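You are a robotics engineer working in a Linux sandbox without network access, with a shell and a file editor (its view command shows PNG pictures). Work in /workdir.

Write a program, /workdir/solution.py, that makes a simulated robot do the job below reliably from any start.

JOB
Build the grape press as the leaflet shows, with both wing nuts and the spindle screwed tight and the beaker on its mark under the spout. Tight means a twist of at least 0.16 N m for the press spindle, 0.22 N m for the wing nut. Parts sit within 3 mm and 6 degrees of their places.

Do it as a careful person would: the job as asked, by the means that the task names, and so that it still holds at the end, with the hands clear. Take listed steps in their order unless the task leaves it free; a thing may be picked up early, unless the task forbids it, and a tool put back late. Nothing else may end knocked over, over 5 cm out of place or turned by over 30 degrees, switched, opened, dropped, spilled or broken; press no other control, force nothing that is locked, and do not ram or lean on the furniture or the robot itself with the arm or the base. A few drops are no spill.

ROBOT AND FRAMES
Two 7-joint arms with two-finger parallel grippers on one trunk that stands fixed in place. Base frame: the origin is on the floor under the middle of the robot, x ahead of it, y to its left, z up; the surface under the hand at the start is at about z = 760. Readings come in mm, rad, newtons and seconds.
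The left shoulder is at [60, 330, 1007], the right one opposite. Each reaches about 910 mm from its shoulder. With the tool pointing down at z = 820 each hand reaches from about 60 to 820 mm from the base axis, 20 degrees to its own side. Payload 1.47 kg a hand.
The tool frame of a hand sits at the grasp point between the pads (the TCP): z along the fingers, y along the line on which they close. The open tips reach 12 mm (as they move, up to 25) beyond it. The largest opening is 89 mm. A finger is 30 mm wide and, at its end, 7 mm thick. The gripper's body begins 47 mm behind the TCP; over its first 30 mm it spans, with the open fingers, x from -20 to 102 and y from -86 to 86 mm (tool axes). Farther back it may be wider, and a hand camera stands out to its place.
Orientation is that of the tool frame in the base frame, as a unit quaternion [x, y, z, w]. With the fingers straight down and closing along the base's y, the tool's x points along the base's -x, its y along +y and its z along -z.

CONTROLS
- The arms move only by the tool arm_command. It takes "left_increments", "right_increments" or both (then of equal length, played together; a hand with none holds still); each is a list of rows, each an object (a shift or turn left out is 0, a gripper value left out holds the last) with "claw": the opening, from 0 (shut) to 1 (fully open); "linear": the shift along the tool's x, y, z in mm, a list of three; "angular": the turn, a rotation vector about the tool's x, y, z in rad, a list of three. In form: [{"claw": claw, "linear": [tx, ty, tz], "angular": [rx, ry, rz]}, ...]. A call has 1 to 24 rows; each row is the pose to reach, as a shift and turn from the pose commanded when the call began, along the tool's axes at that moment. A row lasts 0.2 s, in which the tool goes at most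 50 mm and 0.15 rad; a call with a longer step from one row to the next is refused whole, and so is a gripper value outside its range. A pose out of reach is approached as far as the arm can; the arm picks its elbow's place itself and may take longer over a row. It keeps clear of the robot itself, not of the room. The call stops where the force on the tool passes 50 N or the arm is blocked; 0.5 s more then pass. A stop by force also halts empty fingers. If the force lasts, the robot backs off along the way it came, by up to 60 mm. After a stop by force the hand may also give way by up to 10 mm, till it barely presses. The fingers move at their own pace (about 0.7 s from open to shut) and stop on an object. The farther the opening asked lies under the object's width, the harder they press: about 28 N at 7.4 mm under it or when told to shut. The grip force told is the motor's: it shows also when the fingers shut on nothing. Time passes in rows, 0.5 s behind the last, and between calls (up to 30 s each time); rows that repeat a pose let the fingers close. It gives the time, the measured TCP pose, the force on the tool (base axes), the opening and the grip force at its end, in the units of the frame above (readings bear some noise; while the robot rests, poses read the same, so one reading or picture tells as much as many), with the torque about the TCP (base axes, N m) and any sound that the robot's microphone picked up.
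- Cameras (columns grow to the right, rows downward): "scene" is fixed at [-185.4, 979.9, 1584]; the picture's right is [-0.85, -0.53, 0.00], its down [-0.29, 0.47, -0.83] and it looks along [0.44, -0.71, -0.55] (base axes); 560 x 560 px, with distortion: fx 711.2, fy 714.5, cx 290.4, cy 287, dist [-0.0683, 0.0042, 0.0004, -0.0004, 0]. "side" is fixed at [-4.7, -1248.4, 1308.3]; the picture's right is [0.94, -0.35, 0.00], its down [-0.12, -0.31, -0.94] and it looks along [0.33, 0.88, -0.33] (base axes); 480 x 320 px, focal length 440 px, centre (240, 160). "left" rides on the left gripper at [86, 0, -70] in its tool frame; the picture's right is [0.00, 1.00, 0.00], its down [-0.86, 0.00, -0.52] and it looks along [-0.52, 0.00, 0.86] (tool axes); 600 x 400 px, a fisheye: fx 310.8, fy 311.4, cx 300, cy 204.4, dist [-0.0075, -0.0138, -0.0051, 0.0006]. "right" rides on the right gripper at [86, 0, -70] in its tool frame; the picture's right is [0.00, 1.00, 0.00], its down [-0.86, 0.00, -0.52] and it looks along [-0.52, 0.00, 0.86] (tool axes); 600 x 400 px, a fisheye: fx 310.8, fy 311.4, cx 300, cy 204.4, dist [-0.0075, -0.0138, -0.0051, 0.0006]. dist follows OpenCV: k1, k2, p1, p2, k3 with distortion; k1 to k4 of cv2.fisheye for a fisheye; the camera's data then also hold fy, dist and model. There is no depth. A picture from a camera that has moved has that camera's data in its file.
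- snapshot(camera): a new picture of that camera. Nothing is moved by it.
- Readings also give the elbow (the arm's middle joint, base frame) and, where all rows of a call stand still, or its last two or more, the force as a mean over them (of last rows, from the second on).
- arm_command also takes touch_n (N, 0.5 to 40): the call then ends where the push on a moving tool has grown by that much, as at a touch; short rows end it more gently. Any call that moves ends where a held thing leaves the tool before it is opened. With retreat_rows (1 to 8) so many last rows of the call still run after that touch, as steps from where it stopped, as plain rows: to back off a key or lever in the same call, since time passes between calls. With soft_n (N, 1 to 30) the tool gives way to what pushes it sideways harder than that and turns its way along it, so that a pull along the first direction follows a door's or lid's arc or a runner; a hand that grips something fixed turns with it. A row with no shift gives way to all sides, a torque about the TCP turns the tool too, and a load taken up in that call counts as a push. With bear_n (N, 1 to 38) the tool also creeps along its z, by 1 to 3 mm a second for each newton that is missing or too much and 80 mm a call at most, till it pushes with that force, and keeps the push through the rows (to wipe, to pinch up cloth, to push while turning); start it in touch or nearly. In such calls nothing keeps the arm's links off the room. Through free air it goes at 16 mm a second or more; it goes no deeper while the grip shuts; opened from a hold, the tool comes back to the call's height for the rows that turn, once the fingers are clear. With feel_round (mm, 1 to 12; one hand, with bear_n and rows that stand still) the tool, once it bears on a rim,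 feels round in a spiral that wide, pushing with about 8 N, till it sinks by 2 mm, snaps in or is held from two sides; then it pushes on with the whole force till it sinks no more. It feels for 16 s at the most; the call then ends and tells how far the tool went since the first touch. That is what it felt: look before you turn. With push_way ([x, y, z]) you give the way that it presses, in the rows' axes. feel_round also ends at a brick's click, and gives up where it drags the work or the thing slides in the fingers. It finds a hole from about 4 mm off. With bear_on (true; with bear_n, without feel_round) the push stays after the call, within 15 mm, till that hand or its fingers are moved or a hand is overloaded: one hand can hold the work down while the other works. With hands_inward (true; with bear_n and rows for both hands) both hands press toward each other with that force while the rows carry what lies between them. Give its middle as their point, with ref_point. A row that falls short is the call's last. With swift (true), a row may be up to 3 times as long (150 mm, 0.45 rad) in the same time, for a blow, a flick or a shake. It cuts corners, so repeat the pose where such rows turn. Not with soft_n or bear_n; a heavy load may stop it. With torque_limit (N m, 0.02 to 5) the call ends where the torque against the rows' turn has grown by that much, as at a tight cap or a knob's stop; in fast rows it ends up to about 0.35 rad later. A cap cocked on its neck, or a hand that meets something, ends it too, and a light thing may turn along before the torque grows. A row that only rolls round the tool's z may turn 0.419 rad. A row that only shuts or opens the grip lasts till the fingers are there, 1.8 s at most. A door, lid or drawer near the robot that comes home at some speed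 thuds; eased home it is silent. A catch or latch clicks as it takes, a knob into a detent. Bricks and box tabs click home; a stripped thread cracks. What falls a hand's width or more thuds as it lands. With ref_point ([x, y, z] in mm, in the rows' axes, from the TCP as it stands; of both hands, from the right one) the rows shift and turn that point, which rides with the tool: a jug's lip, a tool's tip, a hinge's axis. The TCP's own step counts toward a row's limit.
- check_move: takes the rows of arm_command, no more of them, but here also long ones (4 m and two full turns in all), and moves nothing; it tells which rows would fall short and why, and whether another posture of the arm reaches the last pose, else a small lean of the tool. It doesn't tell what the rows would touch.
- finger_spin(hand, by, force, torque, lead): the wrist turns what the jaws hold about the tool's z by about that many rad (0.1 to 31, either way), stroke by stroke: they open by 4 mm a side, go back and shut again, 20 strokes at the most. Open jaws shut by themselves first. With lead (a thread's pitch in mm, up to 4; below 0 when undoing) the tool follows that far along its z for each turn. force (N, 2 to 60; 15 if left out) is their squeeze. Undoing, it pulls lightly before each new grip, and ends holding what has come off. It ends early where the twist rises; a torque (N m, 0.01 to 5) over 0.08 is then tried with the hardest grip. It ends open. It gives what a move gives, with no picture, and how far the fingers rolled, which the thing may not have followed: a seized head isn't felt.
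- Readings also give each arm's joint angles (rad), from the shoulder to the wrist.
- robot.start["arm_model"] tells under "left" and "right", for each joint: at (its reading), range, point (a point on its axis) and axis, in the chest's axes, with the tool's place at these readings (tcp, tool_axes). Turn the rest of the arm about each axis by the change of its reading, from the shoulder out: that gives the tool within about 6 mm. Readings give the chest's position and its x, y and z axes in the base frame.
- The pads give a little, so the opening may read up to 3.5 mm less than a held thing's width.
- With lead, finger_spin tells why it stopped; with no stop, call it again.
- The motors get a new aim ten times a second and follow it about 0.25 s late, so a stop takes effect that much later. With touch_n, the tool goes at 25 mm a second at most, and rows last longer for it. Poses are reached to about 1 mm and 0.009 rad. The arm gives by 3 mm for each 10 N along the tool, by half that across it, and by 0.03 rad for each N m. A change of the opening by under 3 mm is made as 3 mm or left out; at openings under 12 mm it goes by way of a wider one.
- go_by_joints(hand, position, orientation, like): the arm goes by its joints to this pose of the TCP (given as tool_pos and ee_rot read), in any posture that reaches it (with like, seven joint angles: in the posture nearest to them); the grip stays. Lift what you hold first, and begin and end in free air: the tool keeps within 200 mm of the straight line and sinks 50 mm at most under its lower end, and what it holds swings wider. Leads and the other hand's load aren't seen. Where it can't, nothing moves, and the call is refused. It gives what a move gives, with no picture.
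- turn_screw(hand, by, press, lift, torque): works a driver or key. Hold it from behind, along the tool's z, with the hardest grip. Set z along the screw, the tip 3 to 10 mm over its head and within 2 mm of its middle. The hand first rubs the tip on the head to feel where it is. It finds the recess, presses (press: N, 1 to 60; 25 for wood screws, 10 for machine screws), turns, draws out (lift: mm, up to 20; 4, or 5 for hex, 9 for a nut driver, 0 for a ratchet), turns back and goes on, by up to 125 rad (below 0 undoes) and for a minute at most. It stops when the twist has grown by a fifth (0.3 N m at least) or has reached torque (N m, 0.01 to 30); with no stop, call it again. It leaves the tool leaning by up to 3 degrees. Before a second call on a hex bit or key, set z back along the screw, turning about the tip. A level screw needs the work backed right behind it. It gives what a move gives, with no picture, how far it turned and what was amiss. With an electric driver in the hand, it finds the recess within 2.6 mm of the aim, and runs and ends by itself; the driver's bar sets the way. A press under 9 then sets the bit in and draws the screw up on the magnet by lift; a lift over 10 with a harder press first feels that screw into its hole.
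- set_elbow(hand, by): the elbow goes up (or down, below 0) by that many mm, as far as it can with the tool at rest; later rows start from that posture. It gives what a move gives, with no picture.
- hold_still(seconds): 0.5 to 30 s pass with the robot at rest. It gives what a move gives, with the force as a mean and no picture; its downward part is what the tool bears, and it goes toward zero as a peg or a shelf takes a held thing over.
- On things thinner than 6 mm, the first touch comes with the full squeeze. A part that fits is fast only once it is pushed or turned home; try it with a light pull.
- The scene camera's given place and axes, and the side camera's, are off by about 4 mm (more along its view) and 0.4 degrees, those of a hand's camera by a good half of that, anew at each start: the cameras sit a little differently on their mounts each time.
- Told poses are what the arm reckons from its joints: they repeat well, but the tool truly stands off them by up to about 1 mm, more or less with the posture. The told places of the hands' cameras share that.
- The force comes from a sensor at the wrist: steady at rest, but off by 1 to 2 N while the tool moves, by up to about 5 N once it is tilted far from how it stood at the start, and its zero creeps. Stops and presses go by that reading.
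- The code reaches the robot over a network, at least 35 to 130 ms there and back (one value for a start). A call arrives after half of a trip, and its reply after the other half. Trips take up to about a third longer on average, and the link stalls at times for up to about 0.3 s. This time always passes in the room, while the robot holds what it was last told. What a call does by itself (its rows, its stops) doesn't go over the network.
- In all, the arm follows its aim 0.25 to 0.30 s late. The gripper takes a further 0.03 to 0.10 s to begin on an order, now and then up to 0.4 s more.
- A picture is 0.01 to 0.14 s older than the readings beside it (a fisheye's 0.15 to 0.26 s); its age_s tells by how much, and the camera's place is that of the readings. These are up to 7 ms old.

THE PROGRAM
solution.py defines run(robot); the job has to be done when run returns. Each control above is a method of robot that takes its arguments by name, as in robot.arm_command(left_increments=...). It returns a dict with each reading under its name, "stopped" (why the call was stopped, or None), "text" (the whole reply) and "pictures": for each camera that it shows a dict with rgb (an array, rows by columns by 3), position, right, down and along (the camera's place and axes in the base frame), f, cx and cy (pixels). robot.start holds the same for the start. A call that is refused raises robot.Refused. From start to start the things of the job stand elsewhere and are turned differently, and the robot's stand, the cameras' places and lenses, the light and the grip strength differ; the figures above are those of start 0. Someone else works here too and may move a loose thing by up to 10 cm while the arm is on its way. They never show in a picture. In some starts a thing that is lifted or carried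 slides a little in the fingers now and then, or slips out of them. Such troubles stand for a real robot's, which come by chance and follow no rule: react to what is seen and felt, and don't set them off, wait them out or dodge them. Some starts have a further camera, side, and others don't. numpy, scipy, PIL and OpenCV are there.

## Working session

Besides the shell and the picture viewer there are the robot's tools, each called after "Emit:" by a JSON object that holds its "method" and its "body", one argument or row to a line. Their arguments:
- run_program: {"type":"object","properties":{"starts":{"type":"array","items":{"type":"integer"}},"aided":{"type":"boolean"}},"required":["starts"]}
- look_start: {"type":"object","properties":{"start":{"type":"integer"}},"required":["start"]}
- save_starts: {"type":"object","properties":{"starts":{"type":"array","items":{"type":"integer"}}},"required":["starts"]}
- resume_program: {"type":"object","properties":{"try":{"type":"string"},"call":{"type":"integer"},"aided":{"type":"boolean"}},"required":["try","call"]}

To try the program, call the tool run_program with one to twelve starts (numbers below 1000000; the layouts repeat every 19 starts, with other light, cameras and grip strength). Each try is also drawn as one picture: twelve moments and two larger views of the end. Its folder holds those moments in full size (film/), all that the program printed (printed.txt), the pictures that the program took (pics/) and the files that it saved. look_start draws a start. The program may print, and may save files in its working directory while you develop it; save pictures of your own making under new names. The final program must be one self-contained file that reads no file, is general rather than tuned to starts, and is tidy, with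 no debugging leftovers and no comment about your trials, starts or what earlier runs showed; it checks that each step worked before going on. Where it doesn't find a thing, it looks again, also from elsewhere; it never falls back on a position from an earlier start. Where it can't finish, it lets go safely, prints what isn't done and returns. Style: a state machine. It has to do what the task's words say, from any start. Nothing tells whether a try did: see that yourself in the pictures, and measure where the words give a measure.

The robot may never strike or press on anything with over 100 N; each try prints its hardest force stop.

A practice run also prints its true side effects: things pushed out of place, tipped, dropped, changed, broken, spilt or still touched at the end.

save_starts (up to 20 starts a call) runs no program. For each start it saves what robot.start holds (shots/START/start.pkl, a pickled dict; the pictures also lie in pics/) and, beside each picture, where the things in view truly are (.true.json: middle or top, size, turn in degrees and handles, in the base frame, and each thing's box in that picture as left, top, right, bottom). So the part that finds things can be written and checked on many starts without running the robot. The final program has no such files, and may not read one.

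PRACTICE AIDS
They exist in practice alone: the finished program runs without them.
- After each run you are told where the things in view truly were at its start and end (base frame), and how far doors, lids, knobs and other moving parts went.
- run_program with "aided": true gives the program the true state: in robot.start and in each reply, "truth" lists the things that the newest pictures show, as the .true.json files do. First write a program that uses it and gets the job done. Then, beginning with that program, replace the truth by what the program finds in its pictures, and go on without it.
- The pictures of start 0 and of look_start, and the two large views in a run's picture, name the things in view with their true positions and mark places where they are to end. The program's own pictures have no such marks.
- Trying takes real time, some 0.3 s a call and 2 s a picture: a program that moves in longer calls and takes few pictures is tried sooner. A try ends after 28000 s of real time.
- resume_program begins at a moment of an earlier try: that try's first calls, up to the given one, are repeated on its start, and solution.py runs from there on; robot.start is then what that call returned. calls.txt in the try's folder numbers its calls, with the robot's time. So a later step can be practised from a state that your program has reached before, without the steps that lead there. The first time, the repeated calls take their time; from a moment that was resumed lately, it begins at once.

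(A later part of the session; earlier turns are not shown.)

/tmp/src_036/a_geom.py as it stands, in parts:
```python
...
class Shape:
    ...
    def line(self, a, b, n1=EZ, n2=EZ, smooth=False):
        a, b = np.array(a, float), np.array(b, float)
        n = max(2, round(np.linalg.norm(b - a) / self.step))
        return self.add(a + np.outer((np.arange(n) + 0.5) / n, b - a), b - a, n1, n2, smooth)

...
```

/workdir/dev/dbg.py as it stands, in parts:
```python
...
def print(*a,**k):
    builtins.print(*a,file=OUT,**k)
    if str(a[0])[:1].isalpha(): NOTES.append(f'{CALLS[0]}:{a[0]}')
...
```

View /workdir/pics/a.png

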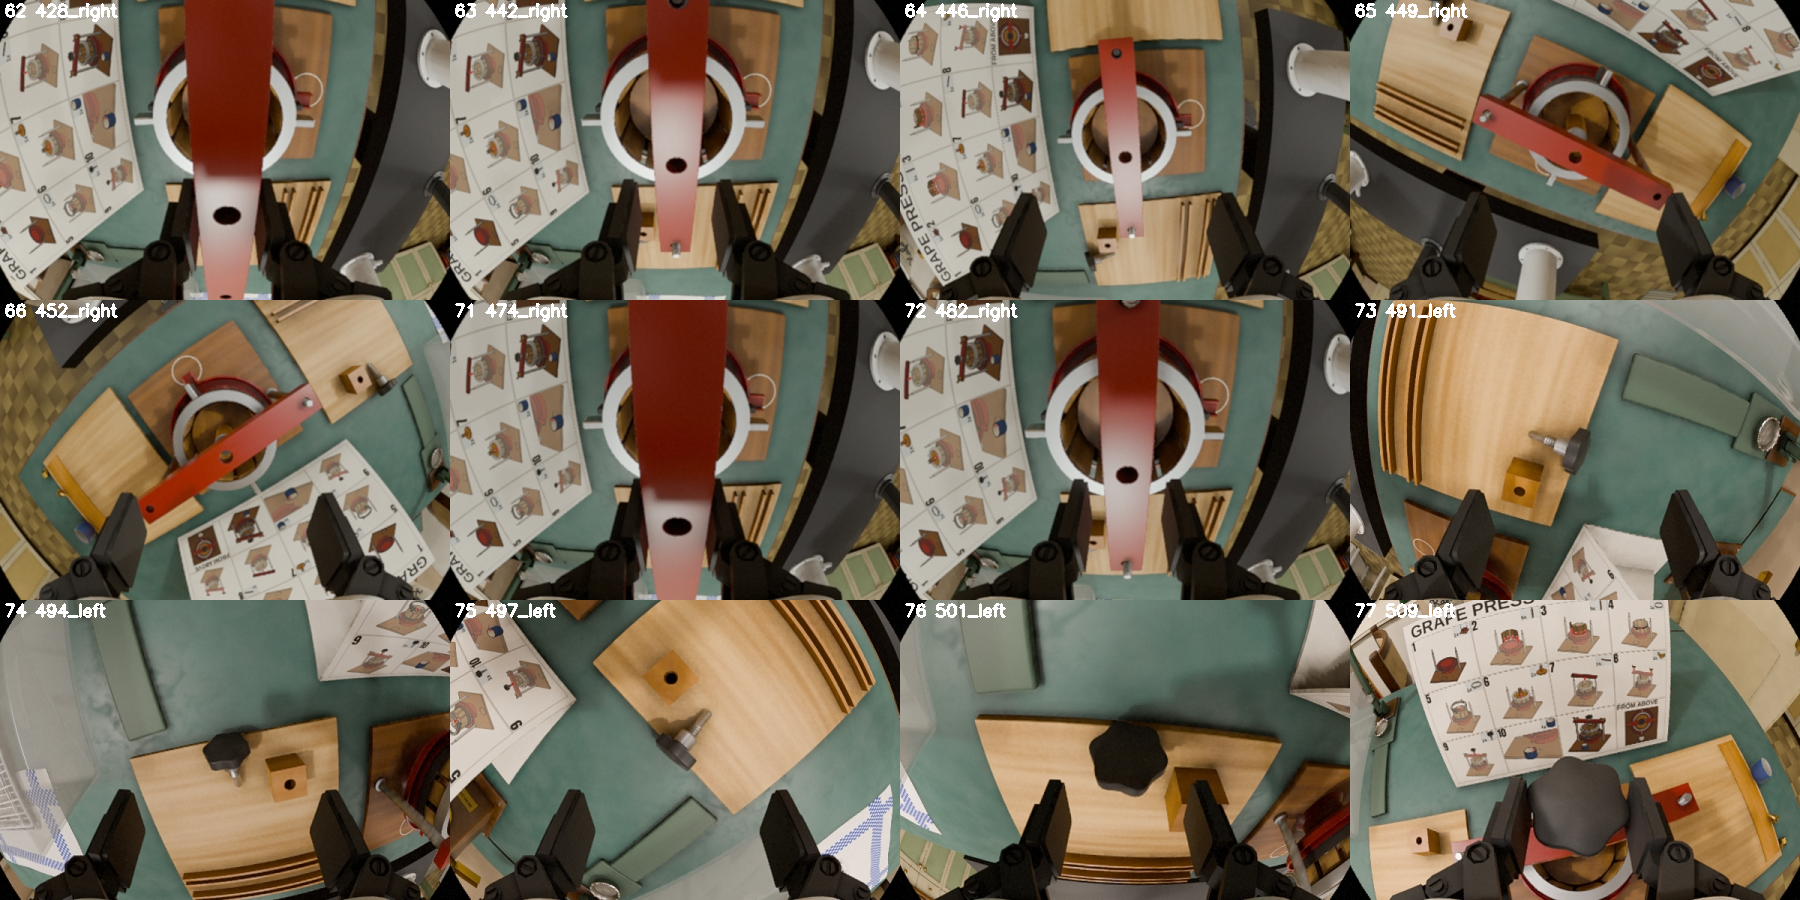

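```bash
cd /workdir; sed -n 283,300p runs/036_start154/calls.txt; cat > solution.py <<'E'
import numpy as np, cv2
def run(robot):
    print(robot.start['text'])
    for cam in ('scene','left','side'):
        try: robot.snapshot(camera=cam)
        except robot.Refused as e: print(e)
E
```

```text
283 503.3 s arm_command
284 504.4 s hold_still
285 504.5 s snapshot
286 509.0 s go_by_joints
287 511.2 s go_by_joints
288 513.5 s go_by_joints
289 515.1 s go_by_joints
290 516.5 s go_by_joints
291 520.0 s arm_command
292 522.3 s arm_command
293 524.2 s arm_command
294 527.0 s go_by_joints
295 529.8 s go_by_joints
296 533.2 s go_by_joints
297 534.7 s arm_command
298 535.8 s hold_still
299 535.9 s snapshot
300 539.3 s go_by_joints
```

Emit:
{"method": "resume_program", "body": {
  "try": "036_start151",
  "call": 436
}}

```text
start 151: the program ran to its end; ended at 712 s after 3 calls; force stops 0; side effects: none; picture: runs/037_start151/film.png
truly, at the start (base frame, mm): grape press base middle [460.0, -238.0, 862.0], turned -91.0 degrees; oak stave middle [325.0, 173.0, 808.0], turned -90.0 degrees; oak stave middle [325.0, 121.0, 808.0], turned -90.0 degrees; oak stave middle [324.0, 69.0, 808.0], turned -90.0 degrees; oak stave middle [324.0, 17.0, 808.0], turned -90.0 degrees; oak stave middle [324.0, -35.0, 808.0], turned -90.0 degrees; oak stave middle [380.0, 173.0, 808.0], turned -90.0 degrees; oak stave middle [380.0, 121.0, 808.0], turned -90.0 degrees; oak stave middle [379.0, 69.0, 808.0], turned -90.0 degrees; oak stave middle [379.0, 17.0, 808.0], turned -90.0 degrees; oak stave middle [379.0, -35.0, 808.0], turned -90.0 degrees; pressing plunger middle [540.0, 138.0, 808.0], turned -90.0 degrees; press yoke middle [439.0, 68.0, 779.0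], turned -90.0 degrees; lower hoop middle [375.0, -472.0, 778.0], turned -90.0 degrees; top ring middle [531.0, -472.0, 779.0], turned -90.0 degrees; juice beaker middle [497.0, -663.0, 783.0], turned -14.0 degrees
truly, at the end (base frame, mm): grape press base middle [459.0, -239.0, 862.0], turned -91.0 degrees; oak stave middle [433.0, -239.0, 856.0], turned 89.0 degrees; oak stave middle [444.0, -206.0, 856.0], turned -127.0 degrees; oak stave middle [472.0, -186.0, 856.0], turned 18.0 degrees; oak stave middle [506.0, -186.0, 856.0], turned -19.0 degrees; oak stave middle [535.0, -207.0, 856.0], turned -55.0 degrees; oak stave middle [443.0, -272.0, 856.0], turned 125.0 degrees; oak stave middle [471.0, -292.0, 856.0], turned 161.0 degrees; oak stave middle [506.0, -293.0, 856.0], turned 17.0 degrees; oak stave middle [533.0, -274.0, 856.0], turned 54.0 degrees; pressing plunger middle [489.0, -239.0, 872.0], turned -30.0 degrees; press yoke middle [489.0, -240.0, 941.0], turned -91.0 degrees; lower hoop middle [489.0, -239.0, 842.0], turned 179.0 degrees; top ring middle [490.0, -240.0, 887.0], turned 178.0 degrees; juice beaker middle [497.0, -663.0, 783.0], turned -14.0 degrees; press spindle middle [574.0, 73.0, 786.0], turned 89.0 degrees
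time: 711.4
left_tool_pos: [200.3, 639.7, 1137.9]
left_ee_rot: [0.839, 0.545, 0.001, 0.0]
left_force: [0.3, 0.1, -0.4]
left_moment: [-0.03, 0.04, -0.02]
left_finger_gap: 88.7
left_finger_force: 0.1
left_joint angles: [-1.121, -0.436, -0.019, 1.97, -0.007, 1.604, 0.014]
left_elbow: [25.9, 261.9, 1295.1]
right_tool_pos: [200.4, -639.1, 1137.5]
right_ee_rot: [0.839, -0.544, 0.001, 0.0]
right_force: [-0.2, 0.3, -0.3]
right_moment: [-0.05, 0.01, 0.0]
right_finger_gap: 39.7
right_finger_force: 0.0
right_joint angles: [-1.124, -0.438, -0.014, 1.974, -0.007, 1.604, 0.012]
right_elbow: [26.0, -261.0, 1295.0]
chest position: [0.1, -0.0, 1007.2]
chest axes: [[1.0, -0.0001, 0.0], [0.0001, 1.0, 0.0], [0.0, 0.0, 1.0]]
```

Emit:
{"method": "resume_program", "body": {
  "try": "036_start151",
  "call": 437
}}

```text
start 151: the program ran to its end; ended at 713 s after 3 calls; force stops 0; side effects: none; picture: runs/038_start151/film.png
truly, at the start (base frame, mm): grape press base middle [460.0, -238.0, 862.0], turned -91.0 degrees; oak stave middle [325.0, 173.0, 808.0], turned -90.0 degrees; oak stave middle [325.0, 121.0, 808.0], turned -90.0 degrees; oak stave middle [324.0, 69.0, 808.0], turned -90.0 degrees; oak stave middle [324.0, 17.0, 808.0], turned -90.0 degrees; oak stave middle [324.0, -35.0, 808.0], turned -90.0 degrees; oak stave middle [380.0, 173.0, 808.0], turned -90.0 degrees; oak stave middle [380.0, 121.0, 808.0], turned -90.0 degrees; oak stave middle [379.0, 69.0, 808.0], turned -90.0 degrees; oak stave middle [379.0, 17.0, 808.0], turned -90.0 degrees; oak stave middle [379.0, -35.0, 808.0], turned -90.0 degrees; pressing plunger middle [540.0, 138.0, 808.0], turned -90.0 degrees; press yoke middle [439.0, 68.0, 779.0], turned -90.0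 degrees; lower hoop middle [375.0, -472.0, 778.0], turned -90.0 degrees; top ring middle [531.0, -472.0, 779.0], turned -90.0 degrees; juice beaker middle [497.0, -663.0, 783.0], turned -14.0 degrees
truly, at the end (base frame, mm): grape press base middle [459.0, -239.0, 862.0], turned -91.0 degrees; oak stave middle [433.0, -239.0, 856.0], turned 89.0 degrees; oak stave middle [444.0, -206.0, 856.0], turned -127.0 degrees; oak stave middle [472.0, -186.0, 856.0], turned 18.0 degrees; oak stave middle [506.0, -186.0, 856.0], turned -19.0 degrees; oak stave middle [535.0, -207.0, 856.0], turned -55.0 degrees; oak stave middle [443.0, -272.0, 856.0], turned 125.0 degrees; oak stave middle [471.0, -292.0, 856.0], turned 161.0 degrees; oak stave middle [506.0, -293.0, 856.0], turned 17.0 degrees; oak stave middle [533.0, -274.0, 856.0], turned 54.0 degrees; pressing plunger middle [489.0, -239.0, 872.0], turned -30.0 degrees; press yoke middle [489.0, -240.0, 941.0], turned -91.0 degrees; lower hoop middle [489.0, -239.0, 842.0], turned 179.0 degrees; top ring middle [490.0, -240.0, 887.0], turned 178.0 degrees; juice beaker middle [497.0, -663.0, 783.0], turned -14.0 degrees; press spindle middle [574.0, 73.0, 786.0], turned 89.0 degrees
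time: 712.4
left_tool_pos: [200.1, 639.5, 1187.1]
left_ee_rot: [0.839, 0.545, 0.001, 0.0]
left_force: [0.0, 0.1, -1.0]
left_moment: [-0.02, 0.01, -0.01]
left_finger_gap: 88.7
left_finger_force: 0.1
left_joint angles: [-1.11, -0.384, -0.026, 1.78, -0.009, 1.744, 0.016]
left_elbow: [31.9, 275.9, 1298.1]
right_tool_pos: [201.3, -639.0, 1137.5]
right_ee_rot: [0.839, -0.544, 0.0, 0.001]
right_force: [0.0, 0.6, -0.3]
right_moment: [-0.08, 0.03, 0.01]
right_finger_gap: 39.7
right_finger_force: 0.0
right_joint angles: [-1.122, -0.436, -0.012, 1.972, -0.007, 1.604, 0.016]
right_elbow: [26.0, -262.0, 1295.0]
left joints allow a turn about the tool's z of: [3.316, -3.84]
chest position: [0.2, 0.1, 1007.2]
chest axes: [[1.0, 0.0, -0.0001], [0.0, 1.0, -0.0001], [0.0001, 0.0001, 1.0]]
```

Emit:
{"method": "resume_program", "body": {
  "try": "036_start151",
  "call": 439
}}

```text
start 151: the program ran to its end; ended at 716 s after 3 calls; force stops 1, the hardest at 50 N; side effects: none; picture: runs/039_start151/film.png
truly, at the start (base frame, mm): grape press base middle [460.0, -238.0, 862.0], turned -91.0 degrees; oak stave middle [325.0, 173.0, 808.0], turned -90.0 degrees; oak stave middle [325.0, 121.0, 808.0], turned -90.0 degrees; oak stave middle [324.0, 69.0, 808.0], turned -90.0 degrees; oak stave middle [324.0, 17.0, 808.0], turned -90.0 degrees; oak stave middle [324.0, -35.0, 808.0], turned -90.0 degrees; oak stave middle [380.0, 173.0, 808.0], turned -90.0 degrees; oak stave middle [380.0, 121.0, 808.0], turned -90.0 degrees; oak stave middle [379.0, 69.0, 808.0], turned -90.0 degrees; oak stave middle [379.0, 17.0, 808.0], turned -90.0 degrees; oak stave middle [379.0, -35.0, 808.0], turned -90.0 degrees; pressing plunger middle [540.0, 138.0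, 808.0], turned -90.0 degrees; press yoke middle [439.0, 68.0, 779.0], turned -90.0 degrees; lower hoop middle [375.0, -472.0, 778.0], turned -90.0 degrees; top ring middle [531.0, -472.0, 779.0], turned -90.0 degrees; juice beaker middle [497.0, -663.0, 783.0], turned -14.0 degrees
truly, at the end (base frame, mm): grape press base middle [459.0, -239.0, 862.0], turned -91.0 degrees; oak stave middle [433.0, -239.0, 856.0], turned 89.0 degrees; oak stave middle [444.0, -206.0, 856.0], turned -127.0 degrees; oak stave middle [472.0, -186.0, 856.0], turned 18.0 degrees; oak stave middle [506.0, -186.0, 856.0], turned -19.0 degrees; oak stave middle [535.0, -207.0, 856.0], turned -55.0 degrees; oak stave middle [443.0, -272.0, 856.0], turned 125.0 degrees; oak stave middle [471.0, -292.0, 856.0], turned 161.0 degrees; oak stave middle [506.0, -293.0, 856.0], turned 17.0 degrees; oak stave middle [533.0, -274.0, 856.0], turned 54.0 degrees; oak stave middle [545.0, -240.0, 856.0], turned -91.0 degrees; pressing plunger middle [489.0, -239.0, 872.0], turned -30.0 degrees; press yoke middle [489.0, -240.0, 941.0], turned -91.0 degrees; lower hoop middle [489.0, -239.0, 842.0], turned 179.0 degrees; top ring middle [490.0, -240.0, 887.0], turned 178.0 degrees; juice beaker middle [497.0, -663.0, 783.0], turned -14.0 degrees
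time: 715.5
left_tool_pos: [645.7, 209.9, 956.1]
left_ee_rot: [0.978, 0.043, -0.169, 0.114]
left_force: [-0.6, 1.4, 0.0]
left_moment: [-0.15, -0.04, 0.05]
left_finger_gap: 88.7
left_finger_force: 0.1
left_joint angles: [0.082, 0.792, 0.009, 0.916, 0.265, 1.742, 0.183]
left_elbow: [304.9, 308.9, 1175.1]
right_tool_pos: [201.7, -638.3, 1137.3]
right_ee_rot: [0.839, -0.544, 0.0, 0.001]
right_force: [0.2, 0.4, 0.0]
right_moment: [-0.03, 0.06, 0.01]
right_finger_gap: 39.7
right_finger_force: 0.0
right_joint angles: [-1.122, -0.436, -0.01, 1.974, -0.007, 1.604, 0.017]
right_elbow: [26.0, -262.0, 1295.0]
chest position: [-0.1, 0.1, 1007.2]
chest axes: [[1.0, -0.0003, 0.0002], [0.0003, 1.0, -0.0002], [-0.0002, 0.0002, 1.0]]
stops so far: 1, the hardest at 50 N
stopped (left hand): the force on the tool passed its limit at 50 N (the readings are from after the stop); the commanded pose is now the measured one
```

```bash
cd /workdir; ./mk.sh; ls runs/039_start151/pics | tail -4; python3 - <<'E'
import cv2,glob,numpy as np
fs=sorted(glob.glob('/workdir/runs/039_start151/pics/*.png'))[-3:]
ims=[cv2.imread(f) for f in fs]; ims=[cv2.resize(i,(int(i.shape[1]*800/i.shape[0]),800),interpolation=cv2.INTER_CUBIC) for i in ims]
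print(fs); cv2.imwrite('/workdir/pics/a.png',np.hstack(ims[:3]))
E
cat src/f_scene.py; cat src/d_reach.py
```

```text
2448 solution.py
491_left.json
491_left.png
492_side.json
492_side.png
['/workdir/runs/039_start151/pics/490_scene.png', '/workdir/runs/039_start151/pics/491_left.png', '/workdir/runs/039_start151/pics/492_side.png']


# ---------------------------------------------------------------- what stands where

# The poses on the rack of a stave that has tipped over in its rail.
TIPPED = np.array([pose((x, y + 38, BOARD + 14), rot(EX * math.pi / 2)) for x in RAILS for y in span(119, 7)])


class Thing:
    """A thing whose pose is known. A part that is in its place has a seat: that pose on the press."""

    def __init__(self, kind, T):
        self.kind, self.seat = kind, None
        self.move(T)

    def move(self, T):
        self.T, self.bodies, self.centre = T, self.kind.shape.bodies(T), apply(T, self.kind.middle)


class Scene:
    def __init__(self, shoulders):
        self.things = []
        self.fixtures = [block(-500, 1500, -1500, 1500, TABLE - 100, TABLE)]
        self.fixtures += [drum(75, TABLE, 1080).at(pose((*shoulder[:2], 0))) for shoulder in shoulders]

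    def loose(self, kind):
        return [thing for thing in self.things if thing.kind is kind and thing.seat is None]

    def one(self, kind):
        return next(iter(self.loose(kind)), None)

    def note(self, kind, T):
        self.things.append(Thing(kind, T))
        return self.things[-1]

    def is_new(self, kind, T):
        return all(math.dist(apply(T, kind.middle), other.centre) > 12 for other in self.things if other.kind is kind)

    def bodies(self, *but):
        return [body for thing in self.things if thing not in but for body in thing.bodies]

    def fences(self):
        """What lies beyond the trays isn't known, so the hands keep high there."""
        if not self.one(LEAFLET):
            return [block(150, 1500, -1500, 1500, TABLE, 1030)]
        if not self.one(RACK):
            return [block(-300, 900, 150, 1200, TABLE, 900).at(self.one(PRESS).T)]
        return [fence.at(self.one(RACK).T) for fence in (block(-100, 900, 215, 900, TABLE, 930),
                                                         block(185, 900, 85, 900, TABLE, 810))]

    def table_edge(self):
        """A wall along the table's front edge, a little before the trays."""
        return block(-400, -175, -1500, 1500, TABLE, 900).at(self.one(MAT).T)

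    def room(self, *but, fenced=True):
        return Room(self.fixtures + self.bodies(*but) + (self.fences() if fenced else []))

    def unexplained(self, view):
        """A picture without the edges of the things that are known."""
        points, pieces = [], []
        for thing in self.things:
            rows = thing.kind.shape.seen_from(apply(inv(thing.T), view.pose[:3, 3]))
            rows = rows[view.shows(apply(thing.T, rows[:, :3]), self.bodies(thing))]
            points.append(apply(thing.T, rows[:, :3]))
            pieces.append(rows[:, 3:6] @ thing.T[:3, :3].T * thing.kind.shape.step)
        return view.besides(np.vstack(points), np.vstack(pieces))

    def settled(self, kind, fit):
        """A part's fit, set level on the ground if the pictures allow that; None if it floats or sinks in."""
        room, fit = self.room(fenced=False), by_lugs(kind, fit) if kind.lugs else fit
        ceiling = apply(fit.T, kind.corners)[:, 2].max() + 10
        if tilt_of(fit.T) < 0.15:
            T = flat(*apply(fit.T, kind.middle)[:2], 0, yaw_of(fit.T))
            ground = room.ground(apply(T, kind.corners * 0.8)[:, :2], ceiling)
            T[2, 3] = np.percentile(ground, 80) - kind.corners[:, 2].min()
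            if abs(T[2, 3] - fit.T[2, 3]) < 12:
                level = Fit(kind.shape, T, fit.views, LEVEL, blockers=fit.blockers).run(5, 4, 3, 2)
                if level.match > fit.match - 0.13:
                    return level
        middle = np.array([[*apply(fit.T, kind.middle), 0]])
        if abs(room.clearance(placed(kind.balls, fit.T), 9) - 0.5) > 6 or room.clearance(middle, 2) < 2:
            return None
        corners = apply(fit.T, kind.corners)
        gaps = corners[:, 2] - room.ground(corners[:, :2], ceiling)
        gap = gaps[gaps > -2.5].min(initial=9)
        if gap < 2.5:
            give = (3, 3, 0.15, 0.1, 0.1, 0.1)
            return Fit(kind.shape, shifted(fit.T, -gap * EZ), fit.views, give, blockers=fit.blockers).run(2, 2)
        return fit

    def places(self, centre, half, step, heights):
        """Points at some heights over whatever a part may lie on, in the square round a place."""
        xy, room = centre[:2] + grid(span(half, step), span(half, step)), self.room(fenced=False)
        xy = xy[self.one(LEAFLET).bodies[0].distance(np.column_stack([xy, np.full(len(xy), BOARD)])) > 1]
        floors = np.unique(np.vstack([np.column_stack([xy, room.ground(xy, ceiling)])
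                                      for ceiling in (800, 900, np.inf)]), axis=0)
        return np.vstack([floors + EZ * height for height in heights])

    def search(self, kind, views, centre, half, wanted=1, count=5):
        """Looks in the square round a place for things of a kind that lie as usual. Notes and gives them."""
        if kind.level:
            places = np.array([*centre[:2], TABLE + kind.height]) + grid(span(half, 12), span(half, 12), [0])
        else:
            places = self.places(centre, half, 5, [kind.height])
        found = []
        for fit in self.telling(kind, guess(kind, views, places, count, self.bodies())):
            if len(found) < wanted and (fit := fit if kind.level else self.settled(kind, fit)):
                found.append(self.note(kind, fit.T))
        return found

    def search_closely(self, kind, views, centre, half):
        """The fit of a part that is not yet known and may lie any way round in the square about a place; or None."""
        bare, blockers = [self.unexplained(view) for view in views], self.bodies()
        thinnest = np.abs(kind.corners - kind.middle).max(0).min()
        heights = np.arange(min(thinnest, 20), min(kind.radius + 10, 70), 5 * kind.coarse)
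        fits = guess(kind, bare, self.places(centre, half, 5, [kind.height]), 5, blockers)
        fits += comb(kind, bare, self.places(centre, half, 2.8 * kind.coarse, heights), blockers)
        for T in self.one(RACK).T @ TIPPED if kind is STAVE else ():
            if math.dist(apply(T, kind.middle), centre) < half:
                fit = Fit(kind.shape, T, bare, IN_RAIL, blockers=blockers).run(4, 3, 2)
                fits += [Fit(kind.shape, fit.T, views, IN_RAIL, blockers=blockers).run(2)] if fit.weakest > 0.2 else []
        return next(self.telling(kind, fits), None)

    def telling(self, kind, fits):
        """Those of some fits that show a new thing, the clearest first."""
        for fit in sorted(fits, key=lambda fit: -fit.evidence):
            if kind.shown_by(fit) and self.is_new(kind, fit.T):
                yield fit

    def review(self, views):
        """Follows the trays and the loose parts that some pictures show. Forgets and gives those that are gone."""
        parts = [thing for thing in self.things if thing.seat is None and not thing.kind.level]
        for tray in (self.one(RACK), self.one(MAT)):
            fit = self.refit(tray, views, LEVEL, 5, 4, 3, 2)
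            if fit.length > 1500 and fit.match < 0.55:
                fit = best([fit, *spot(tray.kind, views, tray.centre, tray.kind.usual @ tray.T[:3, :3], fit.blockers)])
            change = fit.T @ inv(tray.T)
            if fit.length > 1500 and fit.match > 0.6 and np.dot(apart(fit.T, tray.T), (1, 100)) > 3:
                board = tray.bodies[0]
                riders = [part for part in parts if board.distance(np.array([*part.centre[:2], BOARD - 5])) < 0]
                for thing in (tray, *riders):
                    thing.move(change @ thing.T)
        fits = [self.refit(part, views, (1.5, 1.5, 0.5, 0.01, 0.01, 0.05), 4, 3, 2) for part in parts]
        gone = [part for part, fit in zip(parts, fits) if fit.length > 5 * part.kind.radius and fit.match < 0.47]
        self.things = [thing for thing in self.things if thing not in gone]
        return gone

    def refit(self, thing, views, give, *reaches, **options):
        return Fit(thing.kind.shape, thing.T, views, give, blockers=self.bodies(thing), **options).run(*reaches)

    def recognise(self, kind, views, poses, give, *but):
        """The best fit of a part from some likely poses; the things in but don't hide it."""
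        blockers = self.bodies(*but)
        return best(Fit(kind.shape, T, views, give, blockers=blockers).run(*reaches)
                    for T in poses for reaches in ((3, 2, 2), (6, 4, 3, 2, 2)))

    def assembly(self, *but):
        """The shape of the press with the parts that are in their places."""
        shape = Shape(PRESS.shape.step).join(PRESS.shape)
        for thing in self.things:
            if thing.seat is not None and thing not in but:
                shape.join(thing.kind.rough, thing.seat)
        return shape

    def move_press(self, T):
        self.one(PRESS).move(T)
        for thing in self.things:
            if thing.seat is not None:
                thing.move(T @ thing.seat)

    def fit_press(self, views, T, give, *but, **options):
        """Fits the press as it stands; the things in but only hide it."""
        hiding = [thing for thing in self.things if thing.kind is not PRESS and (thing.seat is None or thing in but)]
        fit = Fit(self.assembly(*but), T, views, (give, give, 0.4, 1e-3, 1e-3, give / 100),
                  blockers=[body for thing in hiding for body in thing.bodies], **options)
        return fit.run(*range(2 * give + 2, 1, -1), 1.5)

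    def search_press(self, views, *but):
        """The best fit of the press, with what is built on it, where it stood or up to 12 cm from there."""
        press, built = self.one(PRESS), copy.copy(PRESS)
        fits = [self.fit_press(views, press.T, 5, *but)]
        built.shape = built.rough = self.assembly(*but)
        for aside in grid(span(80, 80), span(80, 80), [0]) if fits[0].match < 0.6 else ():
            for fit in spot(built, views, press.centre + aside, PRESS.usual @ press.T[:3, :3]):
                fits.append(self.fit_press(views, fit.T, 5, *but))
        return best(fits)

    def find_staves(self, views):
        """Notes a stave at each place in the rails that isn't seen to be empty."""
        rack = self.one(RACK).T
        poses = [rack @ pose((x, y, BOARD)) for x in RAILS for y in span(104, 52)]
        for stave in [self.note(STAVE, T) for T in poses if self.is_new(STAVE, T)]:
            fit = self.refit(stave, views, IN_RAIL, 6, 4, 3, 2)
            stave.move(fit.T)
            if fit.evidence < -25:
                self.things.remove(stave)


# ---------------------------------------------------------------- reach and room

def downward(position, heading, pitch=0.0):
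    """A tool pose with the camera on the side of a heading; pitch tips the fingers away from that side."""
    return flat(*position, heading) @ turn(EX * math.pi) @ turn(-EY * pitch)


class Chain:
    """The joints of one arm."""

    def __init__(self, model, chest):
        self.at = np.array(model['at'], float)
        self.low, self.high = np.array(model['range'], float).T
        self.points, self.axes = apply(chest, model['point']), unit(np.array(model['axis']) @ chest[:3, :3].T)
        self.tool = chest @ frame(model['tcp'], model['tool_axes'][2], model['tool_axes'][0])
        self.shoulder = self.points[0]
        self.twists = np.zeros((7, 4, 4))
        self.twists[:, :3, :3] = np.cross(np.eye(3), self.axes[:, None])
        self.twists[:, :3, 3] = np.cross(self.points, self.axes)
        self.squares = self.twists @ self.twists
        side = np.sign(self.shoulder[1])
        self.parking = self.postures(downward(self.shoulder + (140, 310 * side, 130), 1.15 * side))[0]
        parked = np.vstack([self.joints(self.links(self.parking))[[0, 3, 4]], self.pose(self.parking)[:3, 3]])
        mirrored = parked * (1, -1, 1)
        self.other_arm = Room(Solid(np.vstack([end + 120 * np.array(directions(45)) for end in ends]))
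                              for ends in zip(mirrored, mirrored[1:]))

    def roll(self, q):
        """How far the last joint has rolled the hand the way that tightens a thread."""
        return q[6] * np.sign(self.axes[6] @ self.tool[:3, 2])

    def links(self, q):
        change = (q - self.at)[:, None, None]
        out = np.eye(4) + np.sin(change) * self.twists + (1 - np.cos(change)) * self.squares
        for i in range(1, 7):
            out[i] = out[i - 1] @ out[i]
        return out

    def joints(self, links):
        return np.einsum('nij,nj->ni', links[:, :3, :3], self.points) + links[:, :3, 3]

    def pose(self, q):
        return self.links(q)[6] @ self.tool

    def jacobian(self, links):
        axes = np.einsum('nij,nj->ni', links[:, :3, :3], self.axes)
        return np.hstack([cross(axes, (links[6] @ self.tool)[:3, 3] - self.joints(links)) / 300, axes]).T

    def solve(self, T, q, stiff=1.0, rounds=24):
        """The joint angles nearest to q for a tool pose; stiff holds the upper arm's roll back."""
        ease = np.array([1, 1, 1 / stiff, 1, 1, 1, 1])
        for _ in range(rounds):
            links = self.links(q)
            now = links[6] @ self.tool
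            error = np.concatenate([(T[:3, 3] - now[:3, 3]) / 300, rotvec(T @ inv(now))])
            if np.abs(error).max() < 1e-3:
                return q
            J = self.jacobian(links)
            change = ease * (J.T @ np.linalg.solve((J * ease) @ J.T + 1e-3 * np.eye(6), error))
            q = q + change * min(1, 0.5 / np.abs(change).max())
        return None

    def strain(self, q):
        """0 for an easy posture, over 1 for one too near a joint's end, a stretched arm or a straight wrist."""
        room = np.minimum(q - self.low, self.high - q).min()
        agility = np.linalg.svd(self.jacobian(self.links(q)), compute_uv=False)[-1]
        return max(0, (0.45 - room) / 0.35, (0.24 - agility) / 0.15)

    def postures(self, T):
        """The elbow-up postures that reach a tool pose, the easiest first."""
        wrist = T[:3, 3] - 247 * T[:3, 2] - self.shoulder
        if np.linalg.norm(wrist) > 730:
            return []
        found = []
        for roll, bend in ((0, 1.3), (1.2, 0.9), (-1.2, 0.9), (0, -0.7)):
            q = np.array([math.atan2(wrist[1], wrist[0]) * self.axes[0, 2], 0, 0, 1.4, roll, bend, 0])
            q = self.solve(T, q, stiff=40)
            if q is not None:
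                q[[0, 2, 4, 6]] = wrap(q[[0, 2, 4, 6]])
                if self.strain(q) < 1 and abs(q[2]) < 0.8 and abs(q[4]) < 2.4:
                    found.append(q)
                    if q[5] > 0.6 and abs(q[4]) < 1.2:
                        break
        return sorted(found, key=lambda q: self.strain(q) + 0.3 * abs(q[4]))

    def follow(self, poses, q):
        """The postures along a row of tool poses, or None if the arm can't follow them at ease."""
        path = []
        for T in poses:
            after = self.solve(T, q, rounds=15)
            if after is None or self.strain(after) > 1:
                return None
            path.append(q := after)
        return path

    def balls(self, q):
        """Balls (centre, radius) round the forearm and the wrist."""
        _, _, _, elbow, wrist, _, flange = self.joints(links := self.links(q))
        side = links[5, :3, :3] @ self.axes[5]
        runs = ((elbow, wrist, 72, 6), (wrist - 25 * side, wrist + 25 * side, 58, 2),
                (wrist, flange - 90 * links[6, :3, :3] @ self.tool[:3, 2], 55, 3))
        return np.vstack([np.column_stack([np.linspace(a, b, n), np.full(n, r)]) for a, b, r, n in runs])

    def clear(self, q, hand, room, berth):
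        """Whether the arm keeps a berth from a room, and together with its hand from the other, parked arm."""
        balls = self.balls(q)
        return (room.clearance(balls, berth) >= berth
                and self.other_arm.clearance(np.vstack([balls, placed(hand, self.pose(q))]), berth) >= berth)


@functools.cache
def hand_balls(gap, fine):
    """The gripper and its camera in the tool's frame, in groups of balls; the fingers come first."""
    tip, fingers, knuckles = finger_tip(gap), [], []
    for s in (-1, 1):
        side = [(0, 0), (7, 0), (13.5, -26), (13.5, -44), (0, -44)]
        finger = Solid([(x, s * (gap / 2 + y), tip + z) for x in (-15, 15) for y, z in side])
        fingers.append(skin(finger, 3.5 if fine else 14))
        side = [(0, tip - 42), (17, tip - 42), (44, -47), (52, -90), (-10, -90)]
        knuckles.append(Solid([(x, s * (gap / 2 + y), z) for x in (-19, 19) for y, z in side]))
    body = [Solid([(x * w, y, z) for x in (-1, 1) for y in (-53, 53) for w, z in ((18, -50), (35, -110), (35, -160))]),
            block(-58, -32, -25, 25, -122, -82), block(74, 112, -14, 14, -102, -66),
            block(37, 88, -14, 14, -130, -90), drum(46, -260, -160, n=8)]
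    if not fine:
        return [np.vstack(fingers + [skin(s, 22, 6) for s in knuckles + body])]
    return fingers + [skin(s, 7, 3) for s in knuckles] + [skin(s, 9, 5) for s in body]


def placed(balls, T):
    return np.column_stack([apply(T, balls[:, :3]), balls[:, 3]])


class Room:
    """Solids to keep clear of."""

    def __init__(self, solids):
        self.solids = list(solids)
        self.low = np.array([s.corners.min(0) for s in self.solids])
        self.high = np.array([s.corners.max(0) for s in self.solids])

    def clearance(self, balls, enough):
        """The least distance of some balls from the solids, exact up to enough."""
        points, reach = balls[:, :3], balls[:, 3:] + enough
        near = ((self.low < (points + reach).max(0)) & (self.high > (points - reach).min(0))).all(1)
        for k in np.nonzero(near)[0]:
            close = ((points + reach > self.low[k]) & (points - reach < self.high[k])).all(1)
            if close.any():
                enough = min(enough, (self.solids[k].distance(points[close]) - balls[close, 3]).min())
        return enough

    def ground(self, xy, ceiling=np.inf):
        """The height of the uppermost solid, under a ceiling, at each of some places."""
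        height = np.full(len(xy), TABLE)
        for solid in self.solids:
            up = solid.planes[solid.planes[:, 2] > 0.1]
            top = (-(xy @ up[:, :2].T + up[:, 3]) / up[:, 2]).min(1)
            over = (solid.distance(np.column_stack([xy, top])) < 0.1) & (top < ceiling)
            height = np.where(over, np.maximum(height, top), height)
        return height

    def hand_clearance(self, T, gap, least):
        """The hand's distance from the solids, up to 6 mm. It stops measuring once that is under least."""
        clearance = 6.0
        for balls in hand_balls(round(gap), True):
            if clearance >= least:
                clearance = self.clearance(placed(balls, T), clearance)
        return clearance
```

View /workdir/pics/a.png

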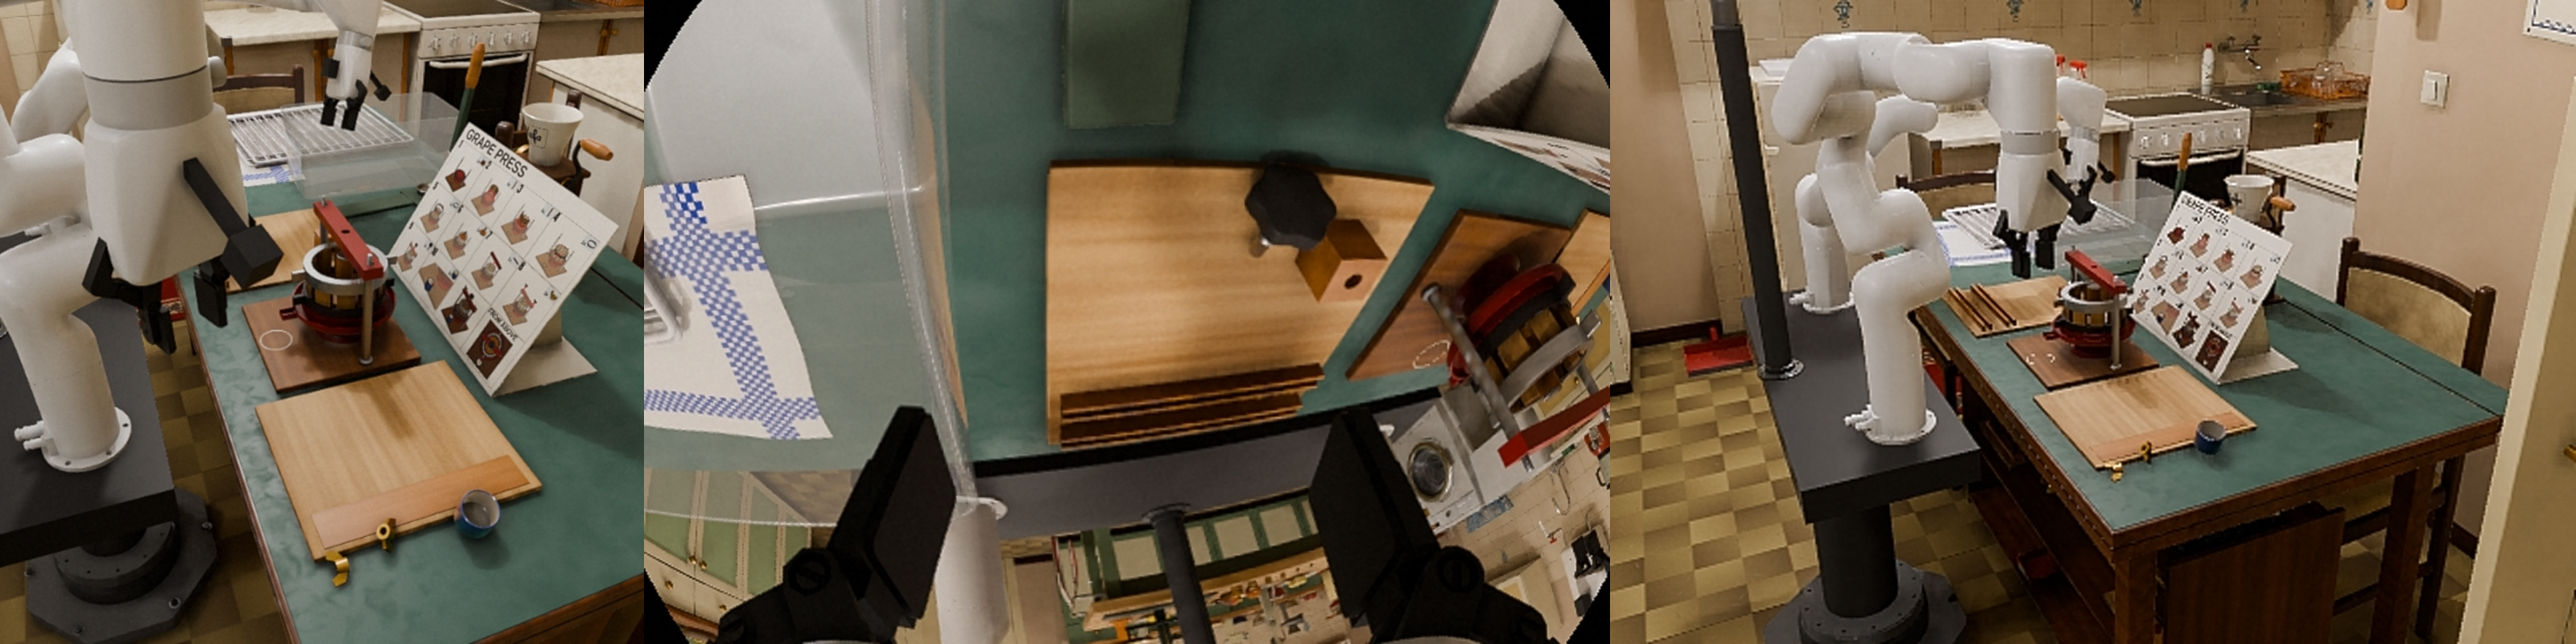

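```bash
cd /workdir; sed -n 1,75p src/b_see.py; grep -n "^RACK\|^RAILS\|^BLOCK\|^TABLE\|^BOARD\|^MAT" -A2 src/*.py | head -40; cat runs/039_start151/pics/490_scene.json | head -c 900; echo; python3 - <<'E'
import cv2,numpy as np
for n,f,box in (('a','/workdir/runs/039_start151/pics/490_scene.png',(180,50,440,220)),('b','/workdir/runs/039_start151/pics/492_side.png',(150,70,330,170))):
    im=cv2.imread(f)[box[1]:box[3],box[0]:box[2]]; k=1560//im.shape[1]
    im=cv2.resize(im,None,fx=k,fy=k,interpolation=cv2.INTER_CUBIC)
    for x in range((box[0]+19)//20*20,box[2],20): cv2.putText(im,str(x),((x-box[0])*k+k//2,14),0,0.5,(0,255,255),1); cv2.line(im,((x-box[0])*k+k//2,0),((x-box[0])*k+k//2,8),(0,255,255))
    for y in range((box[1]+19)//20*20,box[3],20): cv2.putText(im,str(y),(8,(y-box[1])*k+k//2),0,0.5,(0,255,255),1); cv2.line(im,(0,(y-box[1])*k+k//2),(8,(y-box[1])*k+k//2),(0,255,255))
    cv2.imwrite(f'/workdir/pics/{n}.png',im); print(k)
E
```

```text
# ---------------------------------------------------------------- seeing

MOUNT = frame((86, 0, -70), (-0.517, 0, 0.856), EY)
UNTRIED = (3, 3, 3, 0.01, 0.01, 0.01)
STEADY = (0.3, 0.3, 0.3, 1e-3, 1e-3, 1e-3)
LOOSE = (10, 10, 10, 0.4, 0.4, 0.4)
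LEVEL = (10, 10, 0.1, 1e-4, 1e-4, 0.2)
IN_RAIL = (1, 4, 0.3, 1e-3, 1e-3, 1e-3)


def finger_tip(gap):
    """How far the fingers reach beyond the TCP at an opening."""
    return math.sqrt(60 ** 2 - (gap / 2 - 8.5) ** 2) - 35.7


def finger_bodies(gap):
    """The fingers and the palm, as far as they block the hand camera's view."""
    tip, bodies = finger_tip(gap), [block(-30, 30, -55, 55, -150, -47)]
    for s in (-1, 1):
        side = [(0, 1), (7.5, 1), (14, -28), (14, -46), (0, -46)]
        bodies.append(Solid([(x, s * (gap / 2 + y), tip + z) for x in (-16, 16) for y, z in side]))
        bodies.append(block(-30, 19, s * (gap / 2 - 2), s * 90, -80, tip - 42))
    return bodies


def sector(twice, side=0.0):
    """Which of eight directions an edge has, given as twice the angle of its normal."""
    return np.rint(np.angle(twice) * 4 / math.pi + side).astype(int) % 8


class Camera:
    """A hand's camera. Its mount is put right by looking at the press from several sides.

    give: how far (mm, rad) a picture may have been taken off the pose that is reckoned for it.
    """

    def __init__(self, give=UNTRIED):
        self.mount, self.give = MOUNT.copy(), give


class View:
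    """One fisheye picture, with the pose of the tool that carried the camera."""

    def __init__(self, picture, camera, tool, gap):
        self.camera, self.tool = camera, tool
        self.rgb = np.asarray(picture['rgb'])
        self.size = np.array(self.rgb.shape[1::-1])
        self.focal = np.array([picture['f'], picture.get('fy', picture['f'])])
        self.centre = np.array([picture['cx'], picture['cy']])
        self.dist = np.asarray(picture['dist'], float)
        gain = 150 / np.percentile(self.rgb[60:-100, 100:-100].max(2), 80)
        self.tone = cv2.GaussianBlur(np.sqrt(self.rgb.astype(np.float32) * np.float32(gain) + 8), (0, 0), 0.6)
        self.fingers = [s.at(tool) for s in finger_bodies(gap)]
        self.maps, self.known = {}, None

    @property
    def pose(self):
        return self.tool @ self.camera.mount

    def project(self, points, at=None):
        at = self.pose if at is None else at
        c = (points - at[:3, 3]) @ at[:3, :3]
        r = np.hypot(c[..., 0], c[..., 1]) + 1e-9
        t = np.arctan2(r, c[..., 2])
        scale = t * np.polyval([*self.dist[3::-1], 1], np.minimum(t * t, 2)) / r
        return c[..., :2] * scale[..., None] * self.focal + self.centre

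    def rays(self, uv, at=None):
        at = self.pose if at is None else at
        xy = (uv - self.centre) / self.focal
        t = bent = np.linalg.norm(xy, axis=-1, keepdims=True) + 1e-9
        for _ in range(6):
            t = bent / np.polyval([*self.dist[3::-1], 1], t * t)
src/a_geom.py:18:TABLE = 760.0
src/a_geom.py:19:BOARD = 770.0
src/a_geom.py-20-
src/a_geom.py-21-
--
src/c_kit.py:9:RAILS = (-125.4, -70.4)
src/c_kit.py:10:BLOCK = np.array([100.0, -55.0, 810.0])
src/c_kit.py-11-MARK = np.array([-118.1, 0.0, 771.9])
src/c_kit.py-12-
--
src/c_kit.py:196:RACK = Kind('rack tray', rack_shape, 5, (0, 0, BOARD), 10, 'warm', TRAY_AREA, TRAY_HALO,
src/c_kit.py-197-            rotations_about_z(0.2, 0.04), level=True)
src/c_kit.py:198:MAT = Kind('mat tray', mat_shape, 5, (0, 0, BOARD), 10, 'warm', TRAY_AREA, TRAY_HALO,
src/c_kit.py-199-           rotations_about_z(0.2, 0.04), level=True)
src/c_kit.py-200-LEAFLET = Kind('leaflet', leaflet_shape, 5, (75.5, 0, 891), 131, 'white',
{"position": [173.9, -1053.2, 1419.4], "right": [0.9388, -0.3446, 0.0], "down": [-0.2079, -0.5665, -0.7974], "along": [0.2748, 0.7486, -0.6035], "f": 558.6, "cx": 290.4, "cy": 287.0, "fy": 561.1, "dist": [-0.0683, 0.0042, 0.0004, -0.0004, 0], "model": "radial", "age_s": 0.026}
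6
8
```

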